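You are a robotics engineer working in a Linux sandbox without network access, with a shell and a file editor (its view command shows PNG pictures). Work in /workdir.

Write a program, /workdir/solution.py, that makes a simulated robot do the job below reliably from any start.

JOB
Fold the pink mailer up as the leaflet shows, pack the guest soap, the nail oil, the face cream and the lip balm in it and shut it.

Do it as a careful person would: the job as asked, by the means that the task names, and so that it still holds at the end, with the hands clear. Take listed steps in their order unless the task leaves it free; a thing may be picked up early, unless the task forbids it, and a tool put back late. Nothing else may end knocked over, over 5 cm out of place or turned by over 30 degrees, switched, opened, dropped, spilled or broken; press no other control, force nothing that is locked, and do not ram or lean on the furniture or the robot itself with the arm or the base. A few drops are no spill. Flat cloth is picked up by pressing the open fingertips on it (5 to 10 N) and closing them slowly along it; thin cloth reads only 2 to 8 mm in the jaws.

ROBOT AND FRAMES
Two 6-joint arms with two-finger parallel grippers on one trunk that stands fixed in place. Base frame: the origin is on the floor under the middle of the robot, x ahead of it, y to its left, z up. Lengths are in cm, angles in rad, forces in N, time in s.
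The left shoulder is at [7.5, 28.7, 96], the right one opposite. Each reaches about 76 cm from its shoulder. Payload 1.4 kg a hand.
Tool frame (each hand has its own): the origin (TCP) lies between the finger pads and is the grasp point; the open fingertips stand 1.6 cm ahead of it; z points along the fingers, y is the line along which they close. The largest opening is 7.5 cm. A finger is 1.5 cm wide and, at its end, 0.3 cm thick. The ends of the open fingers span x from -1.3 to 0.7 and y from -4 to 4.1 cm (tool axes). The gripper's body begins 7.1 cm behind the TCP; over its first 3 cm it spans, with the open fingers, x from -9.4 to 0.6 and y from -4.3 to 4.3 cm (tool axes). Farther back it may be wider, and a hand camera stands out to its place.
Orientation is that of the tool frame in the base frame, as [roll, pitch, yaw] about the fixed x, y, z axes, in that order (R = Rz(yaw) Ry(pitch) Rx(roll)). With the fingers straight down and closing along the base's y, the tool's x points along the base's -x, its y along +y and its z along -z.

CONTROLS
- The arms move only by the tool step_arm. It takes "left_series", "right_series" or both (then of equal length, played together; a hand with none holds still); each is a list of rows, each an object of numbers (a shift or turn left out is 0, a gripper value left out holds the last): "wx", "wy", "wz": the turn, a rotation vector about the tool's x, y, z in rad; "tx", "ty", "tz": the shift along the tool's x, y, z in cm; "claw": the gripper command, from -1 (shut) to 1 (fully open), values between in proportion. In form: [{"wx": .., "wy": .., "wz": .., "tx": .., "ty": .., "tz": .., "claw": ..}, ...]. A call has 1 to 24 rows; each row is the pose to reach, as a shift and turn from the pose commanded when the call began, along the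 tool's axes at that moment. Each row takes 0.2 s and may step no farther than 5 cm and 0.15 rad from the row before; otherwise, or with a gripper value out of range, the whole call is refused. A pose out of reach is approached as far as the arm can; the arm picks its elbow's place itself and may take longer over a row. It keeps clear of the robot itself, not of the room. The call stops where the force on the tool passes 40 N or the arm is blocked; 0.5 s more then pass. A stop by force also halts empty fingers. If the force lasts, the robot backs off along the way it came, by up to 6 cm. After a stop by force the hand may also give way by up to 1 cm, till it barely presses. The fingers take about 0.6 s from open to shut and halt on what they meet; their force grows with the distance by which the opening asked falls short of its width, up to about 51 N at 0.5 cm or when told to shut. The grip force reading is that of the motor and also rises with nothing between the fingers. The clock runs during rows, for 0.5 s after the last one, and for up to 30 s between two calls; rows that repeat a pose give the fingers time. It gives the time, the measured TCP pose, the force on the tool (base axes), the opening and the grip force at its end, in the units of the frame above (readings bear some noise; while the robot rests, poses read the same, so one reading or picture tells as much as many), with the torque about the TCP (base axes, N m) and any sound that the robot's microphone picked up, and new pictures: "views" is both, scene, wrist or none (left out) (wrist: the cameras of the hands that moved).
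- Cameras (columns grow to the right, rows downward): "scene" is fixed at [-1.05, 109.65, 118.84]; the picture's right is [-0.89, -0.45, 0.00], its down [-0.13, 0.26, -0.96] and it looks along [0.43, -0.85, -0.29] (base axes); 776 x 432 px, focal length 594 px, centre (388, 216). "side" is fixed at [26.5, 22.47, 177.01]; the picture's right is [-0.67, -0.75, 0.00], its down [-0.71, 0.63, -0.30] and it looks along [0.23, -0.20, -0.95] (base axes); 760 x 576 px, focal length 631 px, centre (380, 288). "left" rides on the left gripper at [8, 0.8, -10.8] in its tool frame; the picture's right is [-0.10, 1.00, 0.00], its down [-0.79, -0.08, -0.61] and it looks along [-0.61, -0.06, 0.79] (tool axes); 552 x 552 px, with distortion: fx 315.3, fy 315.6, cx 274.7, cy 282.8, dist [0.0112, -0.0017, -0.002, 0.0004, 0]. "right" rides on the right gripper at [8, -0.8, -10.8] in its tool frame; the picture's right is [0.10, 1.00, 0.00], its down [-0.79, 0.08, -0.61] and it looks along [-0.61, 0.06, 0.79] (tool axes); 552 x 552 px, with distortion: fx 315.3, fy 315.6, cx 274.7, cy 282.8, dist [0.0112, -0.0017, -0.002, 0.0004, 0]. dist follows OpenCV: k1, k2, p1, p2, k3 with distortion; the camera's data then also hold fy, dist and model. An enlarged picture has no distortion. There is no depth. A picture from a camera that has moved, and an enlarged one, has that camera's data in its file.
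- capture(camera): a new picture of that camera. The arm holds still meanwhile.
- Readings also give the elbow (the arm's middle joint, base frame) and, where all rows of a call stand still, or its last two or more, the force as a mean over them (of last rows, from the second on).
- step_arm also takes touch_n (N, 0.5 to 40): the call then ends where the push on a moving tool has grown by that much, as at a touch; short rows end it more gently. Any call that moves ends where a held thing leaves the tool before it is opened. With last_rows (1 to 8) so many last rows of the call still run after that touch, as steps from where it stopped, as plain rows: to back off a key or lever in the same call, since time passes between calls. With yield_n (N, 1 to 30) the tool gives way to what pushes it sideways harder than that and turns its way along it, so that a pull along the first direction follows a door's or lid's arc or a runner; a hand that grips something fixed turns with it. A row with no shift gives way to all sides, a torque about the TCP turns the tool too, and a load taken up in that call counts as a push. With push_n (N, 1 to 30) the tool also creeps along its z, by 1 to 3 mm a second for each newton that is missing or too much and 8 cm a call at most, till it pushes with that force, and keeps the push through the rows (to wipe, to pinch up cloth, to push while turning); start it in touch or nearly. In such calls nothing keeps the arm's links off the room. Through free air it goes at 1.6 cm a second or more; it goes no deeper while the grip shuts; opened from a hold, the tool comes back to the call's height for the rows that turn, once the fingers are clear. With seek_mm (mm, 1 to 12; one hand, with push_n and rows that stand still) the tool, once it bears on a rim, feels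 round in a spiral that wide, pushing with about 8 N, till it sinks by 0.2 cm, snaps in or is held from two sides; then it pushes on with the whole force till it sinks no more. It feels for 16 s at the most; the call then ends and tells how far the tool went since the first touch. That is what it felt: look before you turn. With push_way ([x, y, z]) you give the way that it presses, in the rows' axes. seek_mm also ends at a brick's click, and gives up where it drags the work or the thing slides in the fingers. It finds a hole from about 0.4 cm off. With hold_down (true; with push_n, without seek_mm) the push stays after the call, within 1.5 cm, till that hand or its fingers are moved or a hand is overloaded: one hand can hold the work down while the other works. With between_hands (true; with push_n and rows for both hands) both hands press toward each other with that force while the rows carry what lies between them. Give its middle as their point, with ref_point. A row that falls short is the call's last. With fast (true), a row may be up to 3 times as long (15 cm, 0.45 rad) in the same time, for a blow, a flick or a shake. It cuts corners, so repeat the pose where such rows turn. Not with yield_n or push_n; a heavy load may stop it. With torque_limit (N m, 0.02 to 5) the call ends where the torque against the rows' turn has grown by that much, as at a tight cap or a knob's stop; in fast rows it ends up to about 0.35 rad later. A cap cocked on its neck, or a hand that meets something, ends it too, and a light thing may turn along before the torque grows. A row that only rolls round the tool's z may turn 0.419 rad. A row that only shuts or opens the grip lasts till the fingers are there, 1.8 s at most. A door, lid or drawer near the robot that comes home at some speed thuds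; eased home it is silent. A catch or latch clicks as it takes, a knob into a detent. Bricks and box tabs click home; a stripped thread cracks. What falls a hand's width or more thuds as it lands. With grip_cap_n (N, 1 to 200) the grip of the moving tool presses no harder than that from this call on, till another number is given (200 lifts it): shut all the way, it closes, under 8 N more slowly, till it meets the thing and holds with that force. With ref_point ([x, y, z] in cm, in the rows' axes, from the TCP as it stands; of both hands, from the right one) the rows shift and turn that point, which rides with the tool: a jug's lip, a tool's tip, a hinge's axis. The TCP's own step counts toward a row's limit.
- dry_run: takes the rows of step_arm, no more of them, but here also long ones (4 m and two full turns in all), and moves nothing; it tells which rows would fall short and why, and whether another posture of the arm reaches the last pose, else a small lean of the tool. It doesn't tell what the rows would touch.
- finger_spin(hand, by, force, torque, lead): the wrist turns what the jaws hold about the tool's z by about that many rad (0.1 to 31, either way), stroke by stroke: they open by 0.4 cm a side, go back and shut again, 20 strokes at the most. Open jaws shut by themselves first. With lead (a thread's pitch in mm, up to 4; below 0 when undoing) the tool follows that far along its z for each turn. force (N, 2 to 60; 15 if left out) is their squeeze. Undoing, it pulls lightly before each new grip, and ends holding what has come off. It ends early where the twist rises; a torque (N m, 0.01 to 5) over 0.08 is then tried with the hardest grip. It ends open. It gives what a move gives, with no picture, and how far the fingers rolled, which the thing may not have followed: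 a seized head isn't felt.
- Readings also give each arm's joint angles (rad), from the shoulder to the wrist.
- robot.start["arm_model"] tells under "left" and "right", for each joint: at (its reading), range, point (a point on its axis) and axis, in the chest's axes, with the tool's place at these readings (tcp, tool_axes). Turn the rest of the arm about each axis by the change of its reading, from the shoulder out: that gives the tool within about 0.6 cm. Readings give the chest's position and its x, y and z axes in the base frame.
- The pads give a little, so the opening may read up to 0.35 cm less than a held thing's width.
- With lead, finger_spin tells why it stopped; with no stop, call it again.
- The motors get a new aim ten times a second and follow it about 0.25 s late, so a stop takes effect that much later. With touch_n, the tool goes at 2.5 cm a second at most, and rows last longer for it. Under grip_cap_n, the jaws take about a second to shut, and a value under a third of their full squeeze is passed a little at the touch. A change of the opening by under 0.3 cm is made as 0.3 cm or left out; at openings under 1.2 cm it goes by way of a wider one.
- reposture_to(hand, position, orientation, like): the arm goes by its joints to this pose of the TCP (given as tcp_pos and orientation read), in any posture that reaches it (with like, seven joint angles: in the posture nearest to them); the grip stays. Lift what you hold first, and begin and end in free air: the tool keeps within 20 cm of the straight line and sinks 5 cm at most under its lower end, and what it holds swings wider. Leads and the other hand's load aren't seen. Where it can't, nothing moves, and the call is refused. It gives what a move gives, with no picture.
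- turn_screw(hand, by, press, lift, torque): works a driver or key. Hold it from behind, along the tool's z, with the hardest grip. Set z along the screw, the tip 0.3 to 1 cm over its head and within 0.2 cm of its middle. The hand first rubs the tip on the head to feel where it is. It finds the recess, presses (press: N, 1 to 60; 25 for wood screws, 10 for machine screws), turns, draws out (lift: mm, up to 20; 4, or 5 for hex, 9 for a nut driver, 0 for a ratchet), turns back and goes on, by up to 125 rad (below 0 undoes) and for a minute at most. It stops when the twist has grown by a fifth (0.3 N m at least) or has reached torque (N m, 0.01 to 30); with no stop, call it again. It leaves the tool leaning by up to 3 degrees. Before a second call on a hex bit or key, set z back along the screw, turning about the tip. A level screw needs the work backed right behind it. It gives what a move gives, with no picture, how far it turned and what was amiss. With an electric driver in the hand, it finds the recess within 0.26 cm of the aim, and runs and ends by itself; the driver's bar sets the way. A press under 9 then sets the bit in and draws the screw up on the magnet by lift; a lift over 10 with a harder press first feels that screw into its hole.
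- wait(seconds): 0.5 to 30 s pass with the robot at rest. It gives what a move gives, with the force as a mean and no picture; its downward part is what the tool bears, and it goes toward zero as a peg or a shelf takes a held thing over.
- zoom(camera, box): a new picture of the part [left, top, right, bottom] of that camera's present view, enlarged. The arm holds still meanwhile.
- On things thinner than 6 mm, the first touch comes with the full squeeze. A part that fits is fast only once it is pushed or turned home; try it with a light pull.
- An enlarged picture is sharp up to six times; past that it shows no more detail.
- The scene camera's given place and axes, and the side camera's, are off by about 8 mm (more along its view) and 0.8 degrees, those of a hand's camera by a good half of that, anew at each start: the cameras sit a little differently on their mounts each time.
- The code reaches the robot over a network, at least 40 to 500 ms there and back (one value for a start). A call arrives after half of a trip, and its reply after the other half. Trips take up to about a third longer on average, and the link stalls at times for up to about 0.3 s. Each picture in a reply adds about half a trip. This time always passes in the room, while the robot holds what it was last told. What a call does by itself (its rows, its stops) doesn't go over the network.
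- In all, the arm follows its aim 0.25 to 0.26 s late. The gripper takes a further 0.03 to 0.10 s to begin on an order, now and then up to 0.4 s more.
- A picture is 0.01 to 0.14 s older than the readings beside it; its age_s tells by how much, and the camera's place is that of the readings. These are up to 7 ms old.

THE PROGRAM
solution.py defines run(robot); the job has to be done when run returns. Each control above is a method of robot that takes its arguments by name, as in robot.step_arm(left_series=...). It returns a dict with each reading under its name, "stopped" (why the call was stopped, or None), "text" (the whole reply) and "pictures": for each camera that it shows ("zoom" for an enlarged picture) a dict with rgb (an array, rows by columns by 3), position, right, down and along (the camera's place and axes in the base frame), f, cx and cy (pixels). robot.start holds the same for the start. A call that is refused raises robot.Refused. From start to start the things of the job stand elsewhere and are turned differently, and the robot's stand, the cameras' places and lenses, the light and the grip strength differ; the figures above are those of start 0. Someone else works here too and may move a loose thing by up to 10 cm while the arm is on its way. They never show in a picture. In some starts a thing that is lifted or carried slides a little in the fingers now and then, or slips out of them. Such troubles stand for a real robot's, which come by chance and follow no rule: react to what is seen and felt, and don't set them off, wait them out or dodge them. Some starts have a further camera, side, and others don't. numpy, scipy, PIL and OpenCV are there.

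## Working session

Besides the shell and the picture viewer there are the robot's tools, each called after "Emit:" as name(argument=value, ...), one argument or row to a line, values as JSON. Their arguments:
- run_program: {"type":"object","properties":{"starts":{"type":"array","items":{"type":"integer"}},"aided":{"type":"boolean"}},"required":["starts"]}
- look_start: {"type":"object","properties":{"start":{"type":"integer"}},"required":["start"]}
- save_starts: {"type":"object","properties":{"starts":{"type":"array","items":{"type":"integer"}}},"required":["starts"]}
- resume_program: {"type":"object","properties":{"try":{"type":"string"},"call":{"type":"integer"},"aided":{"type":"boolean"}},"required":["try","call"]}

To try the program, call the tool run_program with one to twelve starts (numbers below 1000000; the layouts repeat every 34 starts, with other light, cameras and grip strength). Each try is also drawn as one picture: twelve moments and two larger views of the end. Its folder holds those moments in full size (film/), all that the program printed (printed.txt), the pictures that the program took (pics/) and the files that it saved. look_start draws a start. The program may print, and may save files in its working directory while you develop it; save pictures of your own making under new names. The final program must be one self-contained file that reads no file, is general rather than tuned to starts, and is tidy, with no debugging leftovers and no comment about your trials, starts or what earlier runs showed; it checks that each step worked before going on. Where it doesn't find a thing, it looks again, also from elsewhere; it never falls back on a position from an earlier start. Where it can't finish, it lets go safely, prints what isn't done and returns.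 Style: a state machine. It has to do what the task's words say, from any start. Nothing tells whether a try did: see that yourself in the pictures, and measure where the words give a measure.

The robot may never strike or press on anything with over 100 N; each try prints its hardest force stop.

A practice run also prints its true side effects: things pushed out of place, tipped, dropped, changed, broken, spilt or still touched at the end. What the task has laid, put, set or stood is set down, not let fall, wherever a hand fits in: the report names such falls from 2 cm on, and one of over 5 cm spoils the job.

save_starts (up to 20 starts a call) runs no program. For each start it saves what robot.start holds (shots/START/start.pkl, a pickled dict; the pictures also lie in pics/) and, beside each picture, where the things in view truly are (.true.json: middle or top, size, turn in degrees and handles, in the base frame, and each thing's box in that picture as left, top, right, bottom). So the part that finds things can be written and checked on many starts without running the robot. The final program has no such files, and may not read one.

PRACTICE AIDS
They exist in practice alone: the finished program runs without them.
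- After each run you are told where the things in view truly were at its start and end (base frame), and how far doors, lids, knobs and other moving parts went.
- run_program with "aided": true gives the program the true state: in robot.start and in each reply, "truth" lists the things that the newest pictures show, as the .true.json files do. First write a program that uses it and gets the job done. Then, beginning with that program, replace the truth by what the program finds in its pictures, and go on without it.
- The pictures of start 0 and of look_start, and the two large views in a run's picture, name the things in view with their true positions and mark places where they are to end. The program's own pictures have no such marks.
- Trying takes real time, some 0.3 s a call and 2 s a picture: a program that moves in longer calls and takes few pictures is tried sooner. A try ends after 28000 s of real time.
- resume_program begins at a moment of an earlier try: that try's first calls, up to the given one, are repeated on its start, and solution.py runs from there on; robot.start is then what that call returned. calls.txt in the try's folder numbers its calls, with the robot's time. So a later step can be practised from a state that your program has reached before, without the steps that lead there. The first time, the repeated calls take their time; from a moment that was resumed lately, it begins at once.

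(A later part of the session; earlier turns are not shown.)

```bash
cd /workdir && cat dev/x.py dev/dbg.py dev/f9.py mk.sh rs.sh tw.sh dev/tw.py dev/ck.py
```

```text
import traceback, time, base64, zlib
def calibrate(rig, cal, hand, count):
    arm=rig.arms[hand]; views=[]
    target=apply(on_table(cal.places[-1]),np.array([[5.,0,0]]))[0]
    for far in (32,38,45,55,70):
        q=rig.viewpoints(hand,target,(far-10,far))
        if len(q)>200: break
    chosen=[arm.aim]
    for k in range(count):
        d=np.linalg.norm((q[:,None]-np.array(chosen))*[1,1,1,1,1,.6],axis=2).min(1); chosen.append(q[d.argmax()])
    chosen=chosen[1:]
    while chosen:
        g=chosen.pop(int(np.argmin([np.abs(c-arm.aim).max() for c in chosen])))
        rig.travel(hand,g,WIDE,margin=3); arm.lags.append((arm.told-arm.q)*arm.way)
        v=rig.view(hand); ok=cal.add(v); views.append(v)
        log(' ',hand,ok,round(cal.misfit),pp(cal.places[-1]),'track',(arm.pose-arm.aimed_pose)[:3,3])
    return views
def full_truth(b): return sum((zoom(b.rig.robot,c,b.mailer.pose[:3,3]+[0,0,5],60).get('truth') or [] for c in ['scene','side'][:1+b.side]),[])
def tip_force(a):
    M=np.array([yielding(a.hand,a.q,e) for e in np.eye(3)]).T; w=1/np.array([.3,.6,.5,.4,.4,.4])
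    return np.linalg.lstsq(np.r_[M*w[:,None],.0005*np.eye(3)],np.r_[(a.aim-a.q)*w,0,0,0],rcond=None)[0]
def checkpoint(b,tag):
    d=dict(arms={h:{k:(v if k not in('model','balance') else v.__dict__) for k,v in a.__dict__.items()} for h,a in b.rig.arms.items()},room={k:v.astype(np.float16) if k!='free' else v for k,v in b.rig.room.__dict__.items() if k!='near'},mailer=b.mailer.__dict__,holder=b.holder,held=b.held,leaving=b.leaving,off=b.off,clicks=b.rig.clicks,side=b.side)
    open(f'ck{b.rig.robot.n:03d}.txt','w').write(base64.b85encode(zlib.compress(pickle.dumps(d))).decode()); log('CHECKPOINT',b.rig.robot.n,tag)
def restore(robot,txt):
    d=min((pickle.loads(zlib.decompress(base64.b85decode(t))) for t in txt[:1 if Spy.twin else 99]),key=lambda d:sum(np.abs(x['q']-np.delete(robot.start[h+'_joint angles'],2)).sum() for h,x in d['arms'].items())); rig=Rig.__new__(Rig); rig.robot=Spy(robot); rig.random=np.random.default_rng(1); rig.reply=robot.start; rig.arms={}; rig.carrying=False; rig.clicks=d.get('clicks',0)
    for h,x in d['arms'].items():
        a=rig.arms[h]=Arm.__new__(Arm); a.__dict__.update(x); a.model=ArmModel(h,None); a.model.__dict__.update(x['model']); a.balance=WhiteBalance(); a.balance.__dict__.update(x['balance']); a.read(robot.start)
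    rig.room=Room(); rig.room.__dict__.update(d['room']); rig.room.set_heights(np.where(rig.room.depth<0,-5,rig.room.heights))
    b=DevBench(rig); b.mailer=Mailer(d['mailer']['place'],d['mailer']['angles']); b.holder=d['holder']; b.held=d['held']; b.leaving=d.get('leaving') or (b.holder and [np.concatenate(p)[-2::-1] for p in zip(*d['held'])]); b.off=d['off']; b.side=d['side']; return b
class DevBench(Bench):
    def make(b,st,p):
        log(plan_text(st,p),'call',b.rig.robot.n); Bench.make(b,st,p)
    def follow(b,hand,poses,openings,forces=np.zeros((1,3))):
        Bench.follow(b,hand,poses,openings,forces)
        if not getattr(b,'watch',1): return
        r=b.rig.robot; rep=b.rig.reply; tip=(poses[-1]@[0,0,TIP,1])[:3]; T=zoom(r,'scene',(tip+b.mailer.pose[:3,3]+[0,0,4])/2,44)['truth']; T=T+(r.capture(camera=hand)['truth'] if getattr(b,'watch',1)>1 and not Spy.twin else []); z=[t['centre'][2]-74 for t in T if t['name']=='pink mailer']
        log('     ',r.n,hand[0],pp(true_place(T)),brief(true_angles(T)),'err',np.round(((b.rig.arms[hand].pose@[0,0,TIP,1])[:3]-tip)@b.mailer.pose[:3,:3],1),'F',np.round(tip_force(b.rig.arms[hand])@b.mailer.pose[:3,:3],1),'jaw',round(rep[hand+'_opening'],2),*[l for l in rep['text'].split('\n') if 'sound' in l.lower() or 'click' in l.lower()])
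    def let_go(b):
        w=getattr(b,'watch',1); b.watch=0; Bench.let_go(b); b.watch=w
    def look(b,tag='',n=2):
        rig=b.rig; T=full_truth(b); p=true_place(T); A=true_angles(T)
        if p is not None: P=b.off@on_table(p); p=np.array([*P[:2,3],np.arctan2(P[1,0],P[0,0])])
        b.mailer=m=b.mailer.changed(A,p); hand='right' if b.holder=='left' else 'left'; arm=rig.arms[hand]; views=[]; t=apply(m.pose,np.array([[2.,0,4]]))[0]
        for far in (36,45,60):
            q=rig.viewpoints(hand,t,(far-10,far),m)
            if len(q)>30: break
        for k in range(n):
            q=rig.random.permutation(q); rig.travel(hand,q[np.argmin(np.abs(q[:6]-arm.aim).max(1))],WIDE,m); views.append(rig.view(hand)); pickle.dump(m.__dict__,open(f'true{rig.robot.n:03d}.pkl','wb'))
        A={**true_angles(rig.robot.truth),**A}; m=m.changed(A)
        f,sd=refine(m,views,np.r_[.5,.5,2*DEG,[3*DEG]*17],(5,3,3,2))
        log(f'{rig.robot.t:.0f}s',tag,'true',pp(p),brief(A),'| est',brief({k:f[k] for k in NAMES if k not in A}),'\n     fit',pp(f.place-m.place),brief({k:f[k]-m[k] for k in A}))
        b.mailer=m.changed({k:f[k] for k in NAMES[1:] if k not in A},f.place); checkpoint(b,tag)
def setup(robot):
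    robot=Spy(robot); rig=Rig(robot); cal=Calibration({h:a.model for h,a in rig.arms.items()}); p0=true_place(robot.truth)
    views=[rig.view(h,robot.start['pictures'][h]) for h in SIDE]; cal.add(views[0])
    rig.travel('right',PARKED['right']); views+=calibrate(rig,cal,'left',7)
    for t in ((55,-15),(66,18),(48,52),(30,22)):
        t=np.array([*t,TABLE]); q=rig.viewpoints('left',t,(35,60)); c=rig.arms['left'].model.camera(q)[:,:3,3]
        rig.travel('left',q[np.argmax(unit(c-t)[:,2]+c[:,2]/100-.1*np.abs(q-rig.arms['left'].aim).max(1))],margin=3); views.append(rig.view('left')); cal.add(views[-1])
    rig.travel('left',PARKED['left']); views+=calibrate(rig,cal,'right',8)
    for v in views: v.pose=rig.arms[v.hand].model.camera(v.q,v.way)
    b=DevBench(rig); b.mailer=Mailer(cal.places[-1]); rig.room.survey(views,b.mailer); b.off=b.mailer.pose@inv(on_table(p0)); b.side='side' in robot.start['pictures']
    log('true',pp(p0),'est',pp(b.mailer.place),'edge',-rig.room.depth[0,70]); checkpoint(b,'calibrated'); return b
def run(robot):
    try: main(robot)
    except Exception: log(traceback.format_exc()); print(traceback.format_exc()[-300:])

import pickle
np.set_printoptions(precision=2, suppress=True, linewidth=200)
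def log(*a):
    if log.echo: print(*a)
    else:
        with open('log.txt','a') as f: print(*a,file=f)
log.echo=False
class Spy:
    """counts calls, keeps truth"""
    def __init__(s, robot): s.r=robot; s.start=robot.start; s.n=0; s.truth=robot.start.get('truth'); s.Refused=robot.Refused; s.t=0
    def __getattr__(s, k):
        f=getattr(s.r,k)
        def g(**kw):
            s.n+=1; r=f(**kw)
            if r.get('pictures'): s.truth=r.get('truth')
            s.t=r.get('time_s',s.t)
            for l in r['text'].split('\n'):
                if any(w in l.lower() for w in ('sound','heard','click','thud','short')): log('   [call',s.n,']',l[:200])
            return r
        return g
_view=Rig.view
def _saving_view(self, hand, picture=None):
    picture = picture or self.robot.capture(camera=hand)['pictures'][hand]
    v=_view(self,hand,picture); p=dict(picture); p['rgb']=cv2.imencode('.jpg',p['rgb'],[cv2.IMWRITE_JPEG_QUALITY,97,cv2.IMWRITE_JPEG_SAMPLING_FACTOR,cv2.IMWRITE_JPEG_SAMPLING_FACTOR_444])[1]
    if not getattr(self.robot,'twin',0) == 1:
        pickle.dump(dict(pic=p,hand=hand,q=v.q,way=v.way,pose=v.pose,own=self.arms[hand].balls(),other=self.arms[OTHER[hand]].balls(),counts=self.arms[hand].balance.counts,truth=self.robot.truth,jaws=self.arms[hand].jaws),open(f'view{self.robot.n:03d}{hand[0]}.pkl','wb'))
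    return v
Rig.view=_saving_view
Spy.twin=0
def true_place(truth):
    T={t['name']:t for t in truth or []}
    if 'pink mailer' not in T: return None
    m=T['pink mailer']; A=[];B=[]
    for n,p in (('front wall',(-5.68,0)),('back wall',(5.68,0)),('right outer wall',(0,-9.33)),('left outer wall',(0,9.33))):
        if 'pink mailer '+n in T: A.append(complex(*p)); B.append(complex(*T['pink mailer '+n]['pivot'][:2]))
    if len(A)<2: return np.array([*m['centre'][:2],wrap((m['yaw']+90)*DEG)])
    A=np.array(A+[0]);B=np.array(B+[complex(*m['centre'][:2])]); yaw=np.angle(((B-B.mean())*np.conj(A-A.mean())).sum()); c=B.mean()-A.mean()*np.exp(1j*yaw)
    return np.array([c.real,c.imag,yaw])
TN={'front wall':'front','back wall':'back','lid':'lid','tuck flap':'tuck'}
for _s in SIDE: TN.update({f'{_s} front ear':f'{_s} front ear',f'{_s} back ear':f'{_s} back ear',f'{_s} outer wall':f'{_s} outer',f'{_s} wall top':f'{_s} top',f'{_s} inner wall':f'{_s} inner',f'{_s} lid wing':f'{_s} wing'})
def true_angles(truth): return {TN[t['name'][12:]]:t['now'] for t in truth or [] if 'now' in t and t['name'][12:] in TN}
def brief(d): return ' '.join(f"{''.join(w[0] for w in k.split()) if ' ' in k else k}={v:.0f}" for k,v in sorted(d.items(),key=lambda e:NAMES.index(e[0])) if abs(v)>=2.5)
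def pp(p): return 'None' if p is None else f'({p[0]:.2f} {p[1]:.2f} {p[2]/DEG:.1f})'
def zoom(robot, cam, P, size):
    if not hasattr(zoom,'c'): zoom.c={}
    if cam not in zoom.c: zoom.c[cam]=robot.start['pictures'].get(cam) or robot.capture(camera=cam)['pictures'][cam]
    c=zoom.c[cam]; Q=np.array([c['right'],c['down'],c['along']])@(np.array(P)-c['position'])
    x,y=c['f']*Q[0]/Q[2]+c['cx'],c['f']*Q[1]/Q[2]+c['cy']; H,W=c['rgb'].shape[:2]
    w=c['f']*size/Q[2]/2; hh=w*H/W; x=min(max(x,w),W-w); y=min(max(y,hh),H-hh)
    return robot.zoom(camera=cam,box=[int(x-w),int(y-hh),int(x+w),int(y+hh)])
def hzoom(rig,h,P,size):
    a=rig.arms[h]; c=rig.robot.start['pictures'].get(h) or dict(f=315,cx=276,cy=276); Q=apply(inv(a.model.camera(a.q,a.way)),np.array([P]))[0]
    x,y=c['f']*Q[0]/Q[2]+c['cx'],c['f']*Q[1]/Q[2]+c['cy']; w=c['f']*size/Q[2]/2; x,y=np.clip([x,y],w,552-w)
    return rig.robot.zoom(camera=h,box=[int(x-w),int(y-w),int(x+w),int(y+w)])

def pose_text(P): return f"{np.round((P@[0,0,TIP,1])[:3],1).tolist()} up{np.round(-P[:3,2]*10).astype(int).tolist()} cam{np.round(P[:3,0]*10).astype(int).tolist()}".replace(', ',',')
def plan_text(st,p): return f"   plan {p.hand} {p.score:.2f} {pose_text(st.keys[1].pose[p.way])}"+('' if p.hold is None else f" hold {pose_text(p.hold[0].keys[p.hold[0].pause].pose[p.hold[1]])}")
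def main(robot):
    b=restore(robot,CK); import os; b.park("left"); b.park("right")
    b.mailer=b.mailer.changed({'left inner':86,'tuck':float(os.environ.get('TK',58)),'left wing':92,'right wing':92},np.array([37,7,.5])); robot.put(b.mailer)
    for s in ((shutting,),):
        log('--',s[0].__name__,s[1:]); b.perform(*s); b.let_go(); b.look(n=1)
#!/bin/bash
cd /workdir; cat src/[a-j]_*.py dev/dbg.py "$@" > solution.py
#!/bin/bash
# ./rs.sh "RUN:CALL RUN:CALL" file...   builds a solution.py that resumes from one of these checkpoints
cd /workdir; L=$1; shift; ./mk.sh dev/x.py "$@"; echo "CK=[" >> solution.py
for k in $L; do echo "r'''$(cat runs/${k%:*}/ck$(printf %03d ${k#*:}).txt)'''," >> solution.py; done; echo "]" >> solution.py
#!/bin/bash
cd /workdir; timeout 550 python dev/tw.py ${1:-18} 2>&1 | grep -v "  fit" | sed 's/[lr][fb]e=[0-9]* //g; s/[lr][oti]=[0-9]* //g; s/front=9[01] //; s/back=\(89\|90\) //' | cut -c1-200
# run the current solution.py (a resume program) on the twin: python dev/tw.py LAYOUT
exec(open('/workdir/solution.py').read()); import sys,os,glob; exec(open('/workdir/dev/twin.py').read()); log.echo=True; os.chdir('/tmp')
tw=Twin(int(sys.argv[1])); _r=restore; Spy.twin=1; checkpoint=lambda *a:0
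def restore(robot,txt):
    b=_r(robot,txt); b.off=np.eye(4); b.side=False
    for k,(h,a) in enumerate(b.rig.arms.items()):
        q=joint_angles(h,a.model.tool(a.aim)) if b.holder!=h else PARKED[h]; a.model.errors[:]=0; tw.d.qpos[tw.qa[h]:][:6]=tw.d.ctrl[8*k:][:6]=a.q=a.aim=a.told=q; tw.cmd[h]=tool_pose(h,q)
    b.holder=None; tw.put(b.mailer); b.rig.note(tw.wait(.5)); return b
try: main(tw)
finally: tw.save(4,20)
# exec this after ./rs.sh: gives tw,b on the twin
exec(open('/workdir/dev/tw.py').read().split('try: main')[0].replace('int(sys.argv[1])','LAYOUT'))
b=restore(tw,CK)
def survive(design,m,*a):
    add=Stroke.add; out=[]
    def add2(s,**k): add(s,**k); out.append(int((s.gaps>0).sum()))
    Stroke.add=add2; st=design(m,b.rig.random,*a); Stroke.add=add; print(design.__name__,out,'best gap',st.gaps.max().round(2)); return st
def fmap(st,places=((36,6),(42,8),(46,14),(40,22)),yaws=range(-60,70,20)):
    P=Planner(b.rig,st); t=time.time()
    print('        ',' '.join(f'{y:5d}' for y in yaws))
    for x,y in places:
        ps=[P.plan(np.array([x,y,a*DEG]),4) for a in yaws]; print(f'{x:3d} {y:3d} ',' '.join('    -' if p is None else f'{p.hand[0]}{-p.score:4.2f}' for p in ps))
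```

```bash
cd /workdir && wc -c dev/twin.py && grep -n "def \|class " dev/twin.py | cut -c1-220 && grep -n -i "soap\|good\|board" dev/twin.py | cut -c1-300; cat dev/ed.py; ls shots | tr '\n' ' '; python - <<'E'
import json
T=json.load(open('shots/18/pics/000_scene.true.json')) if __import__('os').path.exists('shots/18/pics/000_scene.true.json') else None
print(type(T))
if T:
    L=T if isinstance(T,list) else T.get('things',T)
    for t in L:
        if 'mailer ' not in t['name']: print({k:v for k,v in t.items() if k!='box'})
E
```

```text
12385 dev/twin.py
4:def _v(a): return ' '.join(f'{x/100:.5f}' for x in np.ravel(a))
8:def twin_xml(T,edge):
24:    def panel(i):
47:class Twin:
48:    class Refused(Exception): pass
50:    def __init__(s,n,edge=None):
58:    def put(s,ml):
64:    def mailer(s):
66:    def rep(s):
72:    def tick(s):
79:    def step_arm(s,**kw):
88:    def reposture_to(s,**k): return s.rep()
89:    def wait(s,seconds):
93:    def render(s,C,W,H,f,cx,cy):
97:    def roll(s,every,eye=(-40,25,25),at=(0,0,5),size=40):
99:    def snap(s):
103:    def save(s,cols=5,most=15):
107:    def capture(s,camera):
110:    def say(s,tag=''):
112:def twin_rig(n):
116:def _truth(s):
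119:def _zoom(s,camera,box):
126:def contacts(s):
128:    def nm(g):
40:    for n,c in (('guest soap','.55 .8 .62'),('nail oil','.5 .62 .9'),('face cream','.85 .85 .85'),('lip balm','.55 .4 .1')):
def sub(f,a,b,n=1):
    import glob
    f=f if '/' in f else glob.glob(f'/workdir/src/{f}_*.py')[0]
    s=open(f).read(); assert a in s,(f,a); open(f,'w').write(s.replace(a,b) if n==0 else s.replace(a,b,n))
def block(f,head,new):
    """replace the def/class that starts with head"""
    import glob,re
    f=f if '/' in f else glob.glob(f'/workdir/src/{f}_*.py')[0]
    L=open(f).read().split('\n'); i=[k for k,l in enumerate(L) if l.lstrip().startswith(head)]; assert len(i)==1,(f,head,i); i=i[0]
    ind=len(L[i])-len(L[i].lstrip()); j=i+1
    while j<len(L) and (not L[j].strip() or len(L[j])-len(L[j].lstrip())>ind): j+=1
    while not L[j-1].strip(): j-=1
    if not new:
        while j<len(L) and not L[j].strip(): j+=1
    open(f,'w').write('\n'.join(L[:i]+(new.strip('\n').split('\n') if new else [])+L[j:]))
0 1 10 11 12 13 14 15 16 17 18 19 2 20 21 22 3 4 5 6 7 8 9 <class 'dict'>
{'name': 'pink mailer', 'centre': [33.6, 25.7, 74.1], 'size': [18.6, 11.3, 0.3], 'yaw': -81.0, 'tilt': 0, 'foot_top_z': [74.0, 74.3]}
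{'name': 'guest soap', 'centre': [31.3, -7.9, 75.6], 'size': [5.4, 3.4, 2.0], 'yaw': 0.0, 'tilt': 0, 'foot_top_z': [74.6, 76.6]}
{'name': 'nail oil', 'centre': [39.7, -17.9, 75.8], 'size': [5.6, 2.4, 2.4], 'yaw': 0.0, 'tilt': 0, 'foot_top_z': [74.6, 77.0]}
{'name': 'face cream', 'centre': [40.0, -7.9, 75.9], 'size': [3.6, 3.6, 2.6], 'yaw': 0.0, 'tilt': 0, 'foot_top_z': [74.6, 77.2]}
{'name': 'lip balm', 'centre': [31.0, -17.9, 75.4], 'size': [3.4, 3.4, 1.7], 'yaw': 0.0, 'tilt': 0, 'foot_top_z': [74.6, 76.3]}
{'name': 'gift goods board', 'centre': [35.5, -12.9, 74.3], 'size': [17.0, 20.0, 0.6], 'yaw': 0.0, 'tilt': 0, 'foot_top_z': [74.0, 74.6]}
```

```bash
cd /workdir && sed -n '36,46p;50,92p;107,125p' dev/twin.py | cut -c1-420
```

```text
        L=np.ptp((o[np.abs((o-CREASE_AT[i])@np.cross(CREASE_AXIS[i],EZ))<.01] if i else o)@CREASE_AXIS[i])/100*PAR['K']
        j=f'<joint name="c{i}" axis="{_v(CREASE_AXIS[i])}" stiffness="{L}" damping="{L*.1}" armature="2e-5" range="{PAR["neg"]*DEG} {(120 if "inner" in n or "top" in n else 136 if n in WALLS else 178)*DEG}"/>' if i else '<freejoint name="box"/>'
        return f'<body name="p{i}" pos="{_v(CREASE_AT[i]-CREASE_AT[max(PARENT[i],0)])}">{j}{g}'+''.join(panel(k) for k in range(len(NAMES)) if PARENT[k]==i)+'</body>'
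    box=panel(0); items=''; C=[]
    for n,c in (('guest soap','.55 .8 .62'),('nail oil','.5 .62 .9'),('face cream','.85 .85 .85'),('lip balm','.55 .4 .1')):
        t=T[n]; s=np.array(t['size'])/2; C.append(t['centre'])
        items+=f'<body name="{n}" pos="{_v(t["centre"])}" euler="0 0 {t["yaw"]*DEG}"><freejoint/><geom condim="4" mass=".03" rgba="{c} 1" '+(f'type="box" size="{_v(s)}"' if s[0]!=s[1] else f'type="cylinder" size="{_v(s[1:])}"')+'/></body>'
    C=np.mean(C,0); a=-np.arctan(edge[1])
    return f'''<mujoco><compiler angle="radian"/><option timestep=".002" integrator="implicitfast" cone="elliptic" impratio="10"/><default><geom solref=".004 1" solimp=".98 .999 .0005"/></default><asset>{asset}</asset><worldbody>
<geom type="box" pos="{_v([edge[0]+38*np.cos(a),38*np.sin(a),72])}" euler="0 0 {a}" size=".38 .66 .02" rgba=".62 .62 .62 1" friction="{PAR['mu_t']} .005 .0001" priority="1"/>
<geom type="box" pos="{_v([C[0],C[1],74.3])}" euler="0 0 {t['yaw']*DEG}" size=".085 .1 .003" rgba=".8 .66 .45 1"/><geom type="plane" size="5 5 1" rgba=".7 .55 .35 1"/>{arms}{box}{items}</worldbody><actuator>{act}</actuator><equality>{eq}</equality></mujoco>'''
    def __init__(s,n,edge=None):
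        s.st=pickle.load(open(f'/workdir/shots/{n}/start.pkl','rb')); T=true_things(n); s.n=0; s.film=[]; s.maxf=0
        s.rooms=pickle.load(open('/workdir/dev/rooms.pkl','rb')); dp=s.rooms[n]['depth']; s.room=s.rooms[n]
        s.m=m=mujoco.MjModel.from_xml_string(twin_xml(T,(-dp[0,70],dp[0,70]-dp[0,71]))); s.d=d=mujoco.MjData(m)
        s.qa={h:m.joint(h+'0').qposadr[0] for h in SIDE}; s.ca=m.joint('c1').qposadr[0]; s.ci=np.array([m.joint(f'c{i}').qposadr[0] for i in range(1,17)]); s.cj=[m.joint(f'c{i}').id for i in range(1,17)]; s.k0=m.jnt_stiffness[s.cj]/PAR['K']*np.r_[[PAR['My']]*4,[PAR['Ms']]*12]; dof=m.jnt_dofadr[s.cj]; m.dof_frictionloss[dof]=s.k0*.14; m.dof_solimp[dof,:2]=.9995; m.dof_solref[dof]=.004,1; m.jnt_solref[s.cj]=.004,1; m.j
        for k,h in enumerate(SIDE):
            a=Arm(h,s.st); s.mount[h]=a.model.camera_mount; d.qpos[s.qa[h]:][:8]=d.ctrl[8*k:][:8]=[*a.q,.0375,.0375]; s.cmd[h]=tool_pose(h,a.q); s.claw[h]=1
        t=T['pink mailer']; s.put(Mailer([*t['centre'][:2],(t['yaw']+90)*DEG])); s.start=dict(s.st,**s.rep()); s.every=None
    def put(s,ml):
        if all(ml.rolled(x) for x in SIDE):
            for i,n in enumerate(NAMES[1:]):
                if n not in ('lid','tuck') and 'wing' not in n: s.m.jnt_range[s.cj[i]]=(ml[n]+np.array([-.3,.3]))*DEG
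        a=s.m.joint('box').qposadr[0]; p=ml.place; s.d.qpos[a:a+7]=[p[0]/100,p[1]/100,.7415,np.cos(p[2]/2),0,0,np.sin(p[2]/2)]
        s.d.qpos[s.ci]=ml.angles[1:]; s.m.qpos_spring[s.ci]=.9*ml.angles[1:]; s.mx=1.7*ml.angles[1:]; s.m.qpos_spring[s.ci[1]]=80*DEG if ml["back"]>60 else .9*ml.angles[2]; mujoco.mj_forward(s.m,s.d)
    def mailer(s):
        b=s.d.body('p0'); ml=Mailer([*b.xpos[:2]*100,np.arctan2(b.xmat[3],b.xmat[0])],np.r_[0,s.d.qpos[s.ci]]); ml.tilt=np.arccos(min(1,b.xmat[8]))/DEG; return ml
    def rep(s):
        r=dict(stopped=None,text='',time_s=s.d.time); s.t=s.d.time
        for h in SIDE:
            q=s.d.qpos[s.qa[h]:][:8]; T=tool_pose(h,q[:6])
            r.update({h+'_tcp_pos':T[:3,3],h+'_orientation':Rotation.from_matrix(T[:3,:3]).as_euler('xyz'),h+'_opening':max(0,q[6:].sum()*100),h+'_wrist_force':np.zeros(3),h+'_finger_force':0,h+'_joint angles':np.insert(q[:6],2,0)})
        return r
    def tick(s):
        for k,h in enumerate(SIDE):
            c=s.d.ctrl[8*k+6:][:2]; c+=np.clip(((s.claw[h]+1)*.01875 if s.claw[h]>-1 else -.002)-c,-.00125,.00125)
        mujoco.mj_step(s.m,s.d,10); th=s.d.qpos[s.ci]; p=s.m.qpos_spring[s.ci]; y=12*DEG
        s.mx=np.maximum(s.mx,th); sb=np.maximum(14*DEG,PAR['sb']*s.mx*np.minimum(s.mx/(80*DEG),1)); p=np.clip(p,th-sb,th+sb); p=p+np.maximum(th-.8*sb-p,0)*.02/7
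        s.m.qpos_spring[s.ci]=p; s.m.jnt_stiffness[s.cj]=s.k0/sb
        if s.every and s.d.time>=s.next: s.next=s.d.time+s.every; s.snap()
    def step_arm(s,**kw):
        s.n+=1; S={h:kw[h+'_series'] for h in SIDE if h+'_series' in kw}; T0=dict(s.cmd)
        for i in range(len(list(S.values())[0])):
            a=s.d.ctrl.copy(); b=a.copy()
            for k,h in enumerate(SIDE):
                if h in S: r=S[h][i]; s.cmd[h]=T0[h]@nudge([r[c] for c in 'tx ty tz wx wy wz'.split()]); b[8*k:][:6]=joint_angles(h,s.cmd[h]); s.claw[h]=r['claw']
            for j in range(10): s.d.ctrl+=(b-a)/10; s.tick()
        for j in range(25): s.tick()
        return s.rep()
    def reposture_to(s,**k): return s.rep()
    def wait(s,seconds):
        s.n+=1
        for j in range(int(seconds*50)): s.tick()
        return s.rep()
    def capture(s,camera):
        s.n+=1; p=dict(s.st['pictures'][camera]); p['dist']=np.zeros(5); p['fy']=p['f']
        p['rgb']=s.render(tool_pose(camera,s.d.qpos[s.qa[camera]:][:6])@s.mount[camera],552,552,p['f'],p['cx'],p['cy']); return dict(s.rep(),pictures={camera:p})
    def say(s,tag=''):
        ml=s.mailer(); print(f'{s.d.time:6.1f} {tag} {pp(ml.place)} tilt {ml.tilt:.0f}',brief({n:ml[n] for n in NAMES[1:]}))
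def twin_rig(n):
    tw=Twin(n); rig=Rig(tw); rig.room.__dict__.update(tw.room); r=rig.room; r.free|=grown(r.free,4)&(r.depth>=0)&(r.depth<5); r.set_heights(np.where(r.depth<0,-5,np.where(r.free,0,r.heights)))
    for a in rig.arms.values(): a.model.errors[:]=0
    return tw,rig
def _truth(s):
    ml=s.mailer(); b=s.d.body('p0'); N={v:k for k,v in TN.items()}
    return [dict(name='pink mailer',centre=list(b.xpos*100),yaw=ml.place[2]/DEG-90)]+[dict(name='pink mailer '+N[n],now=ml[n],pivot=list(s.d.body(f'p{i}').xpos*100)) for i,n in enumerate(NAMES) if i]
def _zoom(s,camera,box):
    s.n+=1
    if camera=='scene' and not s.every:
        c=s.st['pictures'][camera]; C=shift(*c['position']); C[:3,:3]=np.array([c['right'],c['down'],c['along']]).T; k=280/(box[2]-box[0])
        s.film.append(s.render(C,280,156,c['f']*k,(c['cx']-box[0])*k,(c['cy']-box[1])*k))
    return dict(s.rep(),truth=_truth(s),pictures={'zoom':1})
Twin.zoom=_zoom
```

```bash
cd /workdir && ls runs/049_start18 | head -80 | tr '\n' ' '; ls runs/049_start18/film runs/051_start18/film | tr '\n' ' '; ls runs/ | tail -5
```

```text
calls.txt ck020.txt ck039.txt ck058.txt film film.png log.txt pics printed.txt solution.py true020.pkl true039.pkl true058.pkl view020l.pkl view039l.pkl view058l.pkl runs/049_start18/film: 00_747s.png 01_788s.png 02_788s.png 03_831s.png 04_875s.png 05_875s.png 06_916s.png 07_916s.png 08_967s.png 09_1020s.png 10_1020s.png 11_1027s.png  runs/051_start18/film: 00_1027s.png 01_1027s.png 02_1084s.png 03_1084s.png 04_1112s.png 05_1112s.png 06_1172s.png 07_1172s.png 08_1235s.png 09_1235s.png 10_1273s.png 11_1273s.png 047_start18
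048_start18
049_start18
050_start18
051_start18
```

View /workdir/runs/049_start18/film.png

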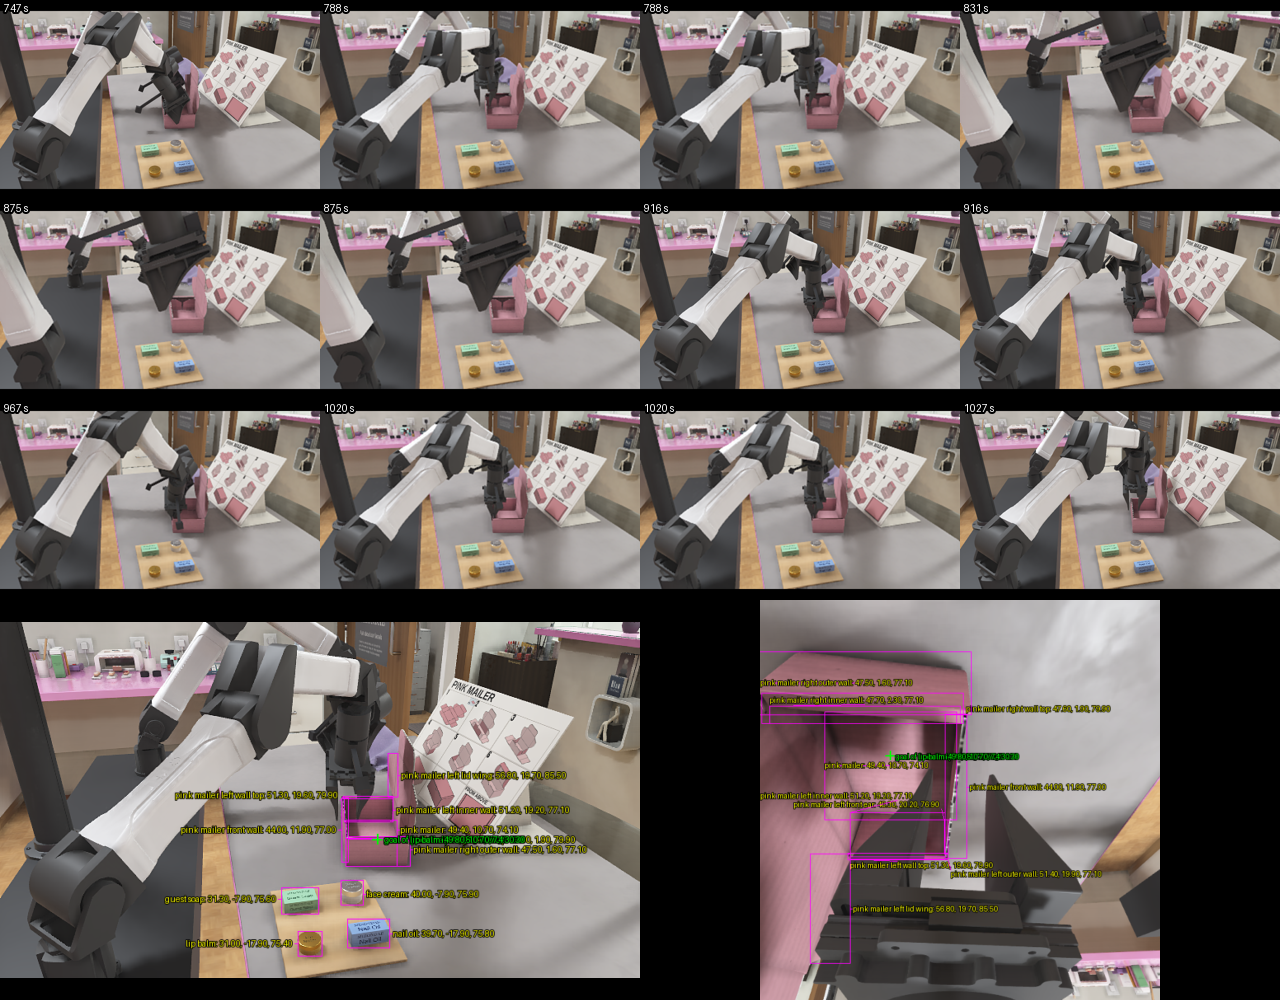

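```bash
cd /workdir && for r in 037_start18 045_start18 047_start18 048_start18 049_start18; do echo "== $r"; sed -n '/^def main/,/^CK=/p' runs/$r/solution.py | cut -c1-260 | head -24; done; cat dev/off.py | cut -c1-330
```

```text
== 037_start18
def main(robot):
    b=restore(robot,CK) if 'CK' in globals() else setup(robot); done=[]
    while (s:=next_step(b.mailer,done)) and done.count(s)<(5 if s[0] is turning_page else 2):
        log('--',s[0].__name__,s[1:]); done.append(s)
        try: b.perform(*s)
        except Trouble as t: log('TROUBLE',t)
        b.look(n=1)
    print(len(done),brief({n:b.mailer[n] for n in NAMES}))
== 045_start18
def main(robot):
    b=restore(robot,CK)
    for side in ('left','right'):
        log('-- roll',side); b.perform(rolling_side,side); checkpoint(b,'clamped')
        if side=='left': log('-- righting'); b.assist(righting,OTHER[side],'back'); checkpoint(b,'righted')
        split_go(b,2); b.look(n=1)
        if not b.mailer.rolled(side): break
CK=[
== 047_start18
def main(robot):
    b=restore(robot,CK); a=b.rig.arms['left']; P=b.held[0][-1]; V=b.mailer.pose[:3,1]
    o=np.r_[[.75]*3,np.linspace(1.2,7.5,7),[7.5]*7]; z=np.r_[[0]*10,1:8]; d=-np.maximum(o-1.8,0)/2
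    b.leaving=(shift(*(np.outer(d,V)+np.outer(z,EZ)).T)@P,o,np.outer(np.r_[6,3,[0]*15],-EZ)); b.held=(b.held[0],b.held[1],b.held[2]*14/8)
    log('-- roll right'); b.assist(rolling_side,'right'); checkpoint(b,'rolled'); b.let_go(); b.look(n=1)
CK=[
== 048_start18
def main(robot):
    b=restore(robot,CK); b.park('left'); b.let_go(); b.look(n=1)
    for s in ((pressing_ridge,'left'),(rolling_side,'left'),(pressing_ridge,'left'),(pressing_ridge,'right')):
        log('--',s[0].__name__,s[1:]); b.perform(*s); b.let_go(); b.look(n=1)
CK=[
== 049_start18
def main(robot):
    b=restore(robot,CK)
    for s in ((pressing_ridge,'left'),(rolling_side,'left'),(pressing_ridge,'left')):
        log('--',s[0].__name__,s[1:]); b.perform(*s); b.let_go(); b.look(n=1)
CK=[
import glob,sys,time
for f in sorted(glob.glob('/workdir/src/[a-j]_*.py'))+['/workdir/dev/dbg.py']: exec(compile(open(f).read(),f,'exec'))
def load_view(f,bal=None):
    d=pickle.load(open(f,'rb')); p=dict(d['pic']); p['rgb']=cv2.imdecode(p['rgb'],-1); b=WhiteBalance(); b.counts=d['counts'].copy()
    o=d['other']; own=d['own'] if 'own' in d else apply(d['pose']@inv(MODELS[d['hand']].camera(d['q'])),arm_balls(MODELS[d['hand']],d['q'],d['jaws']))
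    v=View(p,b,d['hand'],d['q'],d['way'],d['pose'],np.r_[np.c_[own,BALL_RADII+.35][BEHIND_TIP<10],np.c_[o,BALL_RADII[:len(o)]+.5]]); v.d=d; v.name=f.split('/')[-1][4:-4]; return v
def load_views(run,pat='*'): return [load_view(f) for f in sorted(glob.glob(f'/workdir/runs/{run}/view{pat}.pkl'))]
def models(n=0):
    st=pickle.load(open(f'/workdir/shots/{n}/start.pkl','rb')); return {h:Arm(h,st).model for h in SIDE}
def sheet(ims,cols,name='sheet'):
    ims=[np.clip(i,0,255).astype(np.uint8) for i in ims]; ims+= [0*ims[0]]*(-len(ims)%cols)
    cv2.imwrite(f'/workdir/pics/{name}.png',np.vstack([np.hstack(ims[i:i+cols]) for i in range(0,len(ims),cols)])[...,::-1])
def overlay(v,m,k=1):
    im=cv2.resize(np.clip(v.rgb,0,255).astype(np.uint8),None,fx=k,fy=k); e=Edges(m,v)
    for p,o in zip(e.pixel,e.outline): cv2.circle(im,tuple(np.round(((p+.5)*k-.5)*8).astype(int).tolist()),6,(0,255,0) if o else (0,0,255),-1,cv2.LINE_AA,3)
    return im
MODELS=models()
log.echo=True
def load_looks(pat):
    """[(name, truth-seeded mailer, [view files])]"""
    out=[]
    for r in sorted(glob.glob(f'/workdir/runs/{pat}')):
        last=None
        for f in sorted(glob.glob(r+'/true*.pkl')):
            d=pickle.load(open(f,'rb')); g=glob.glob(f.replace('true','view')[:-4]+'?.pkl')
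            if not g: continue
            if last is None or (d['place']!=last).any() or int(f[-7:-4])>n+5: out.append((r[14:]+':'+f[-7:-4],Mailer(d['place'],d['angles']),[]))
            out[-1][2].append(g[0]); last=d['place']; n=int(f[-7:-4])
    return out
def shape_text(m): return brief({k:m[k] for k in NAMES})
```

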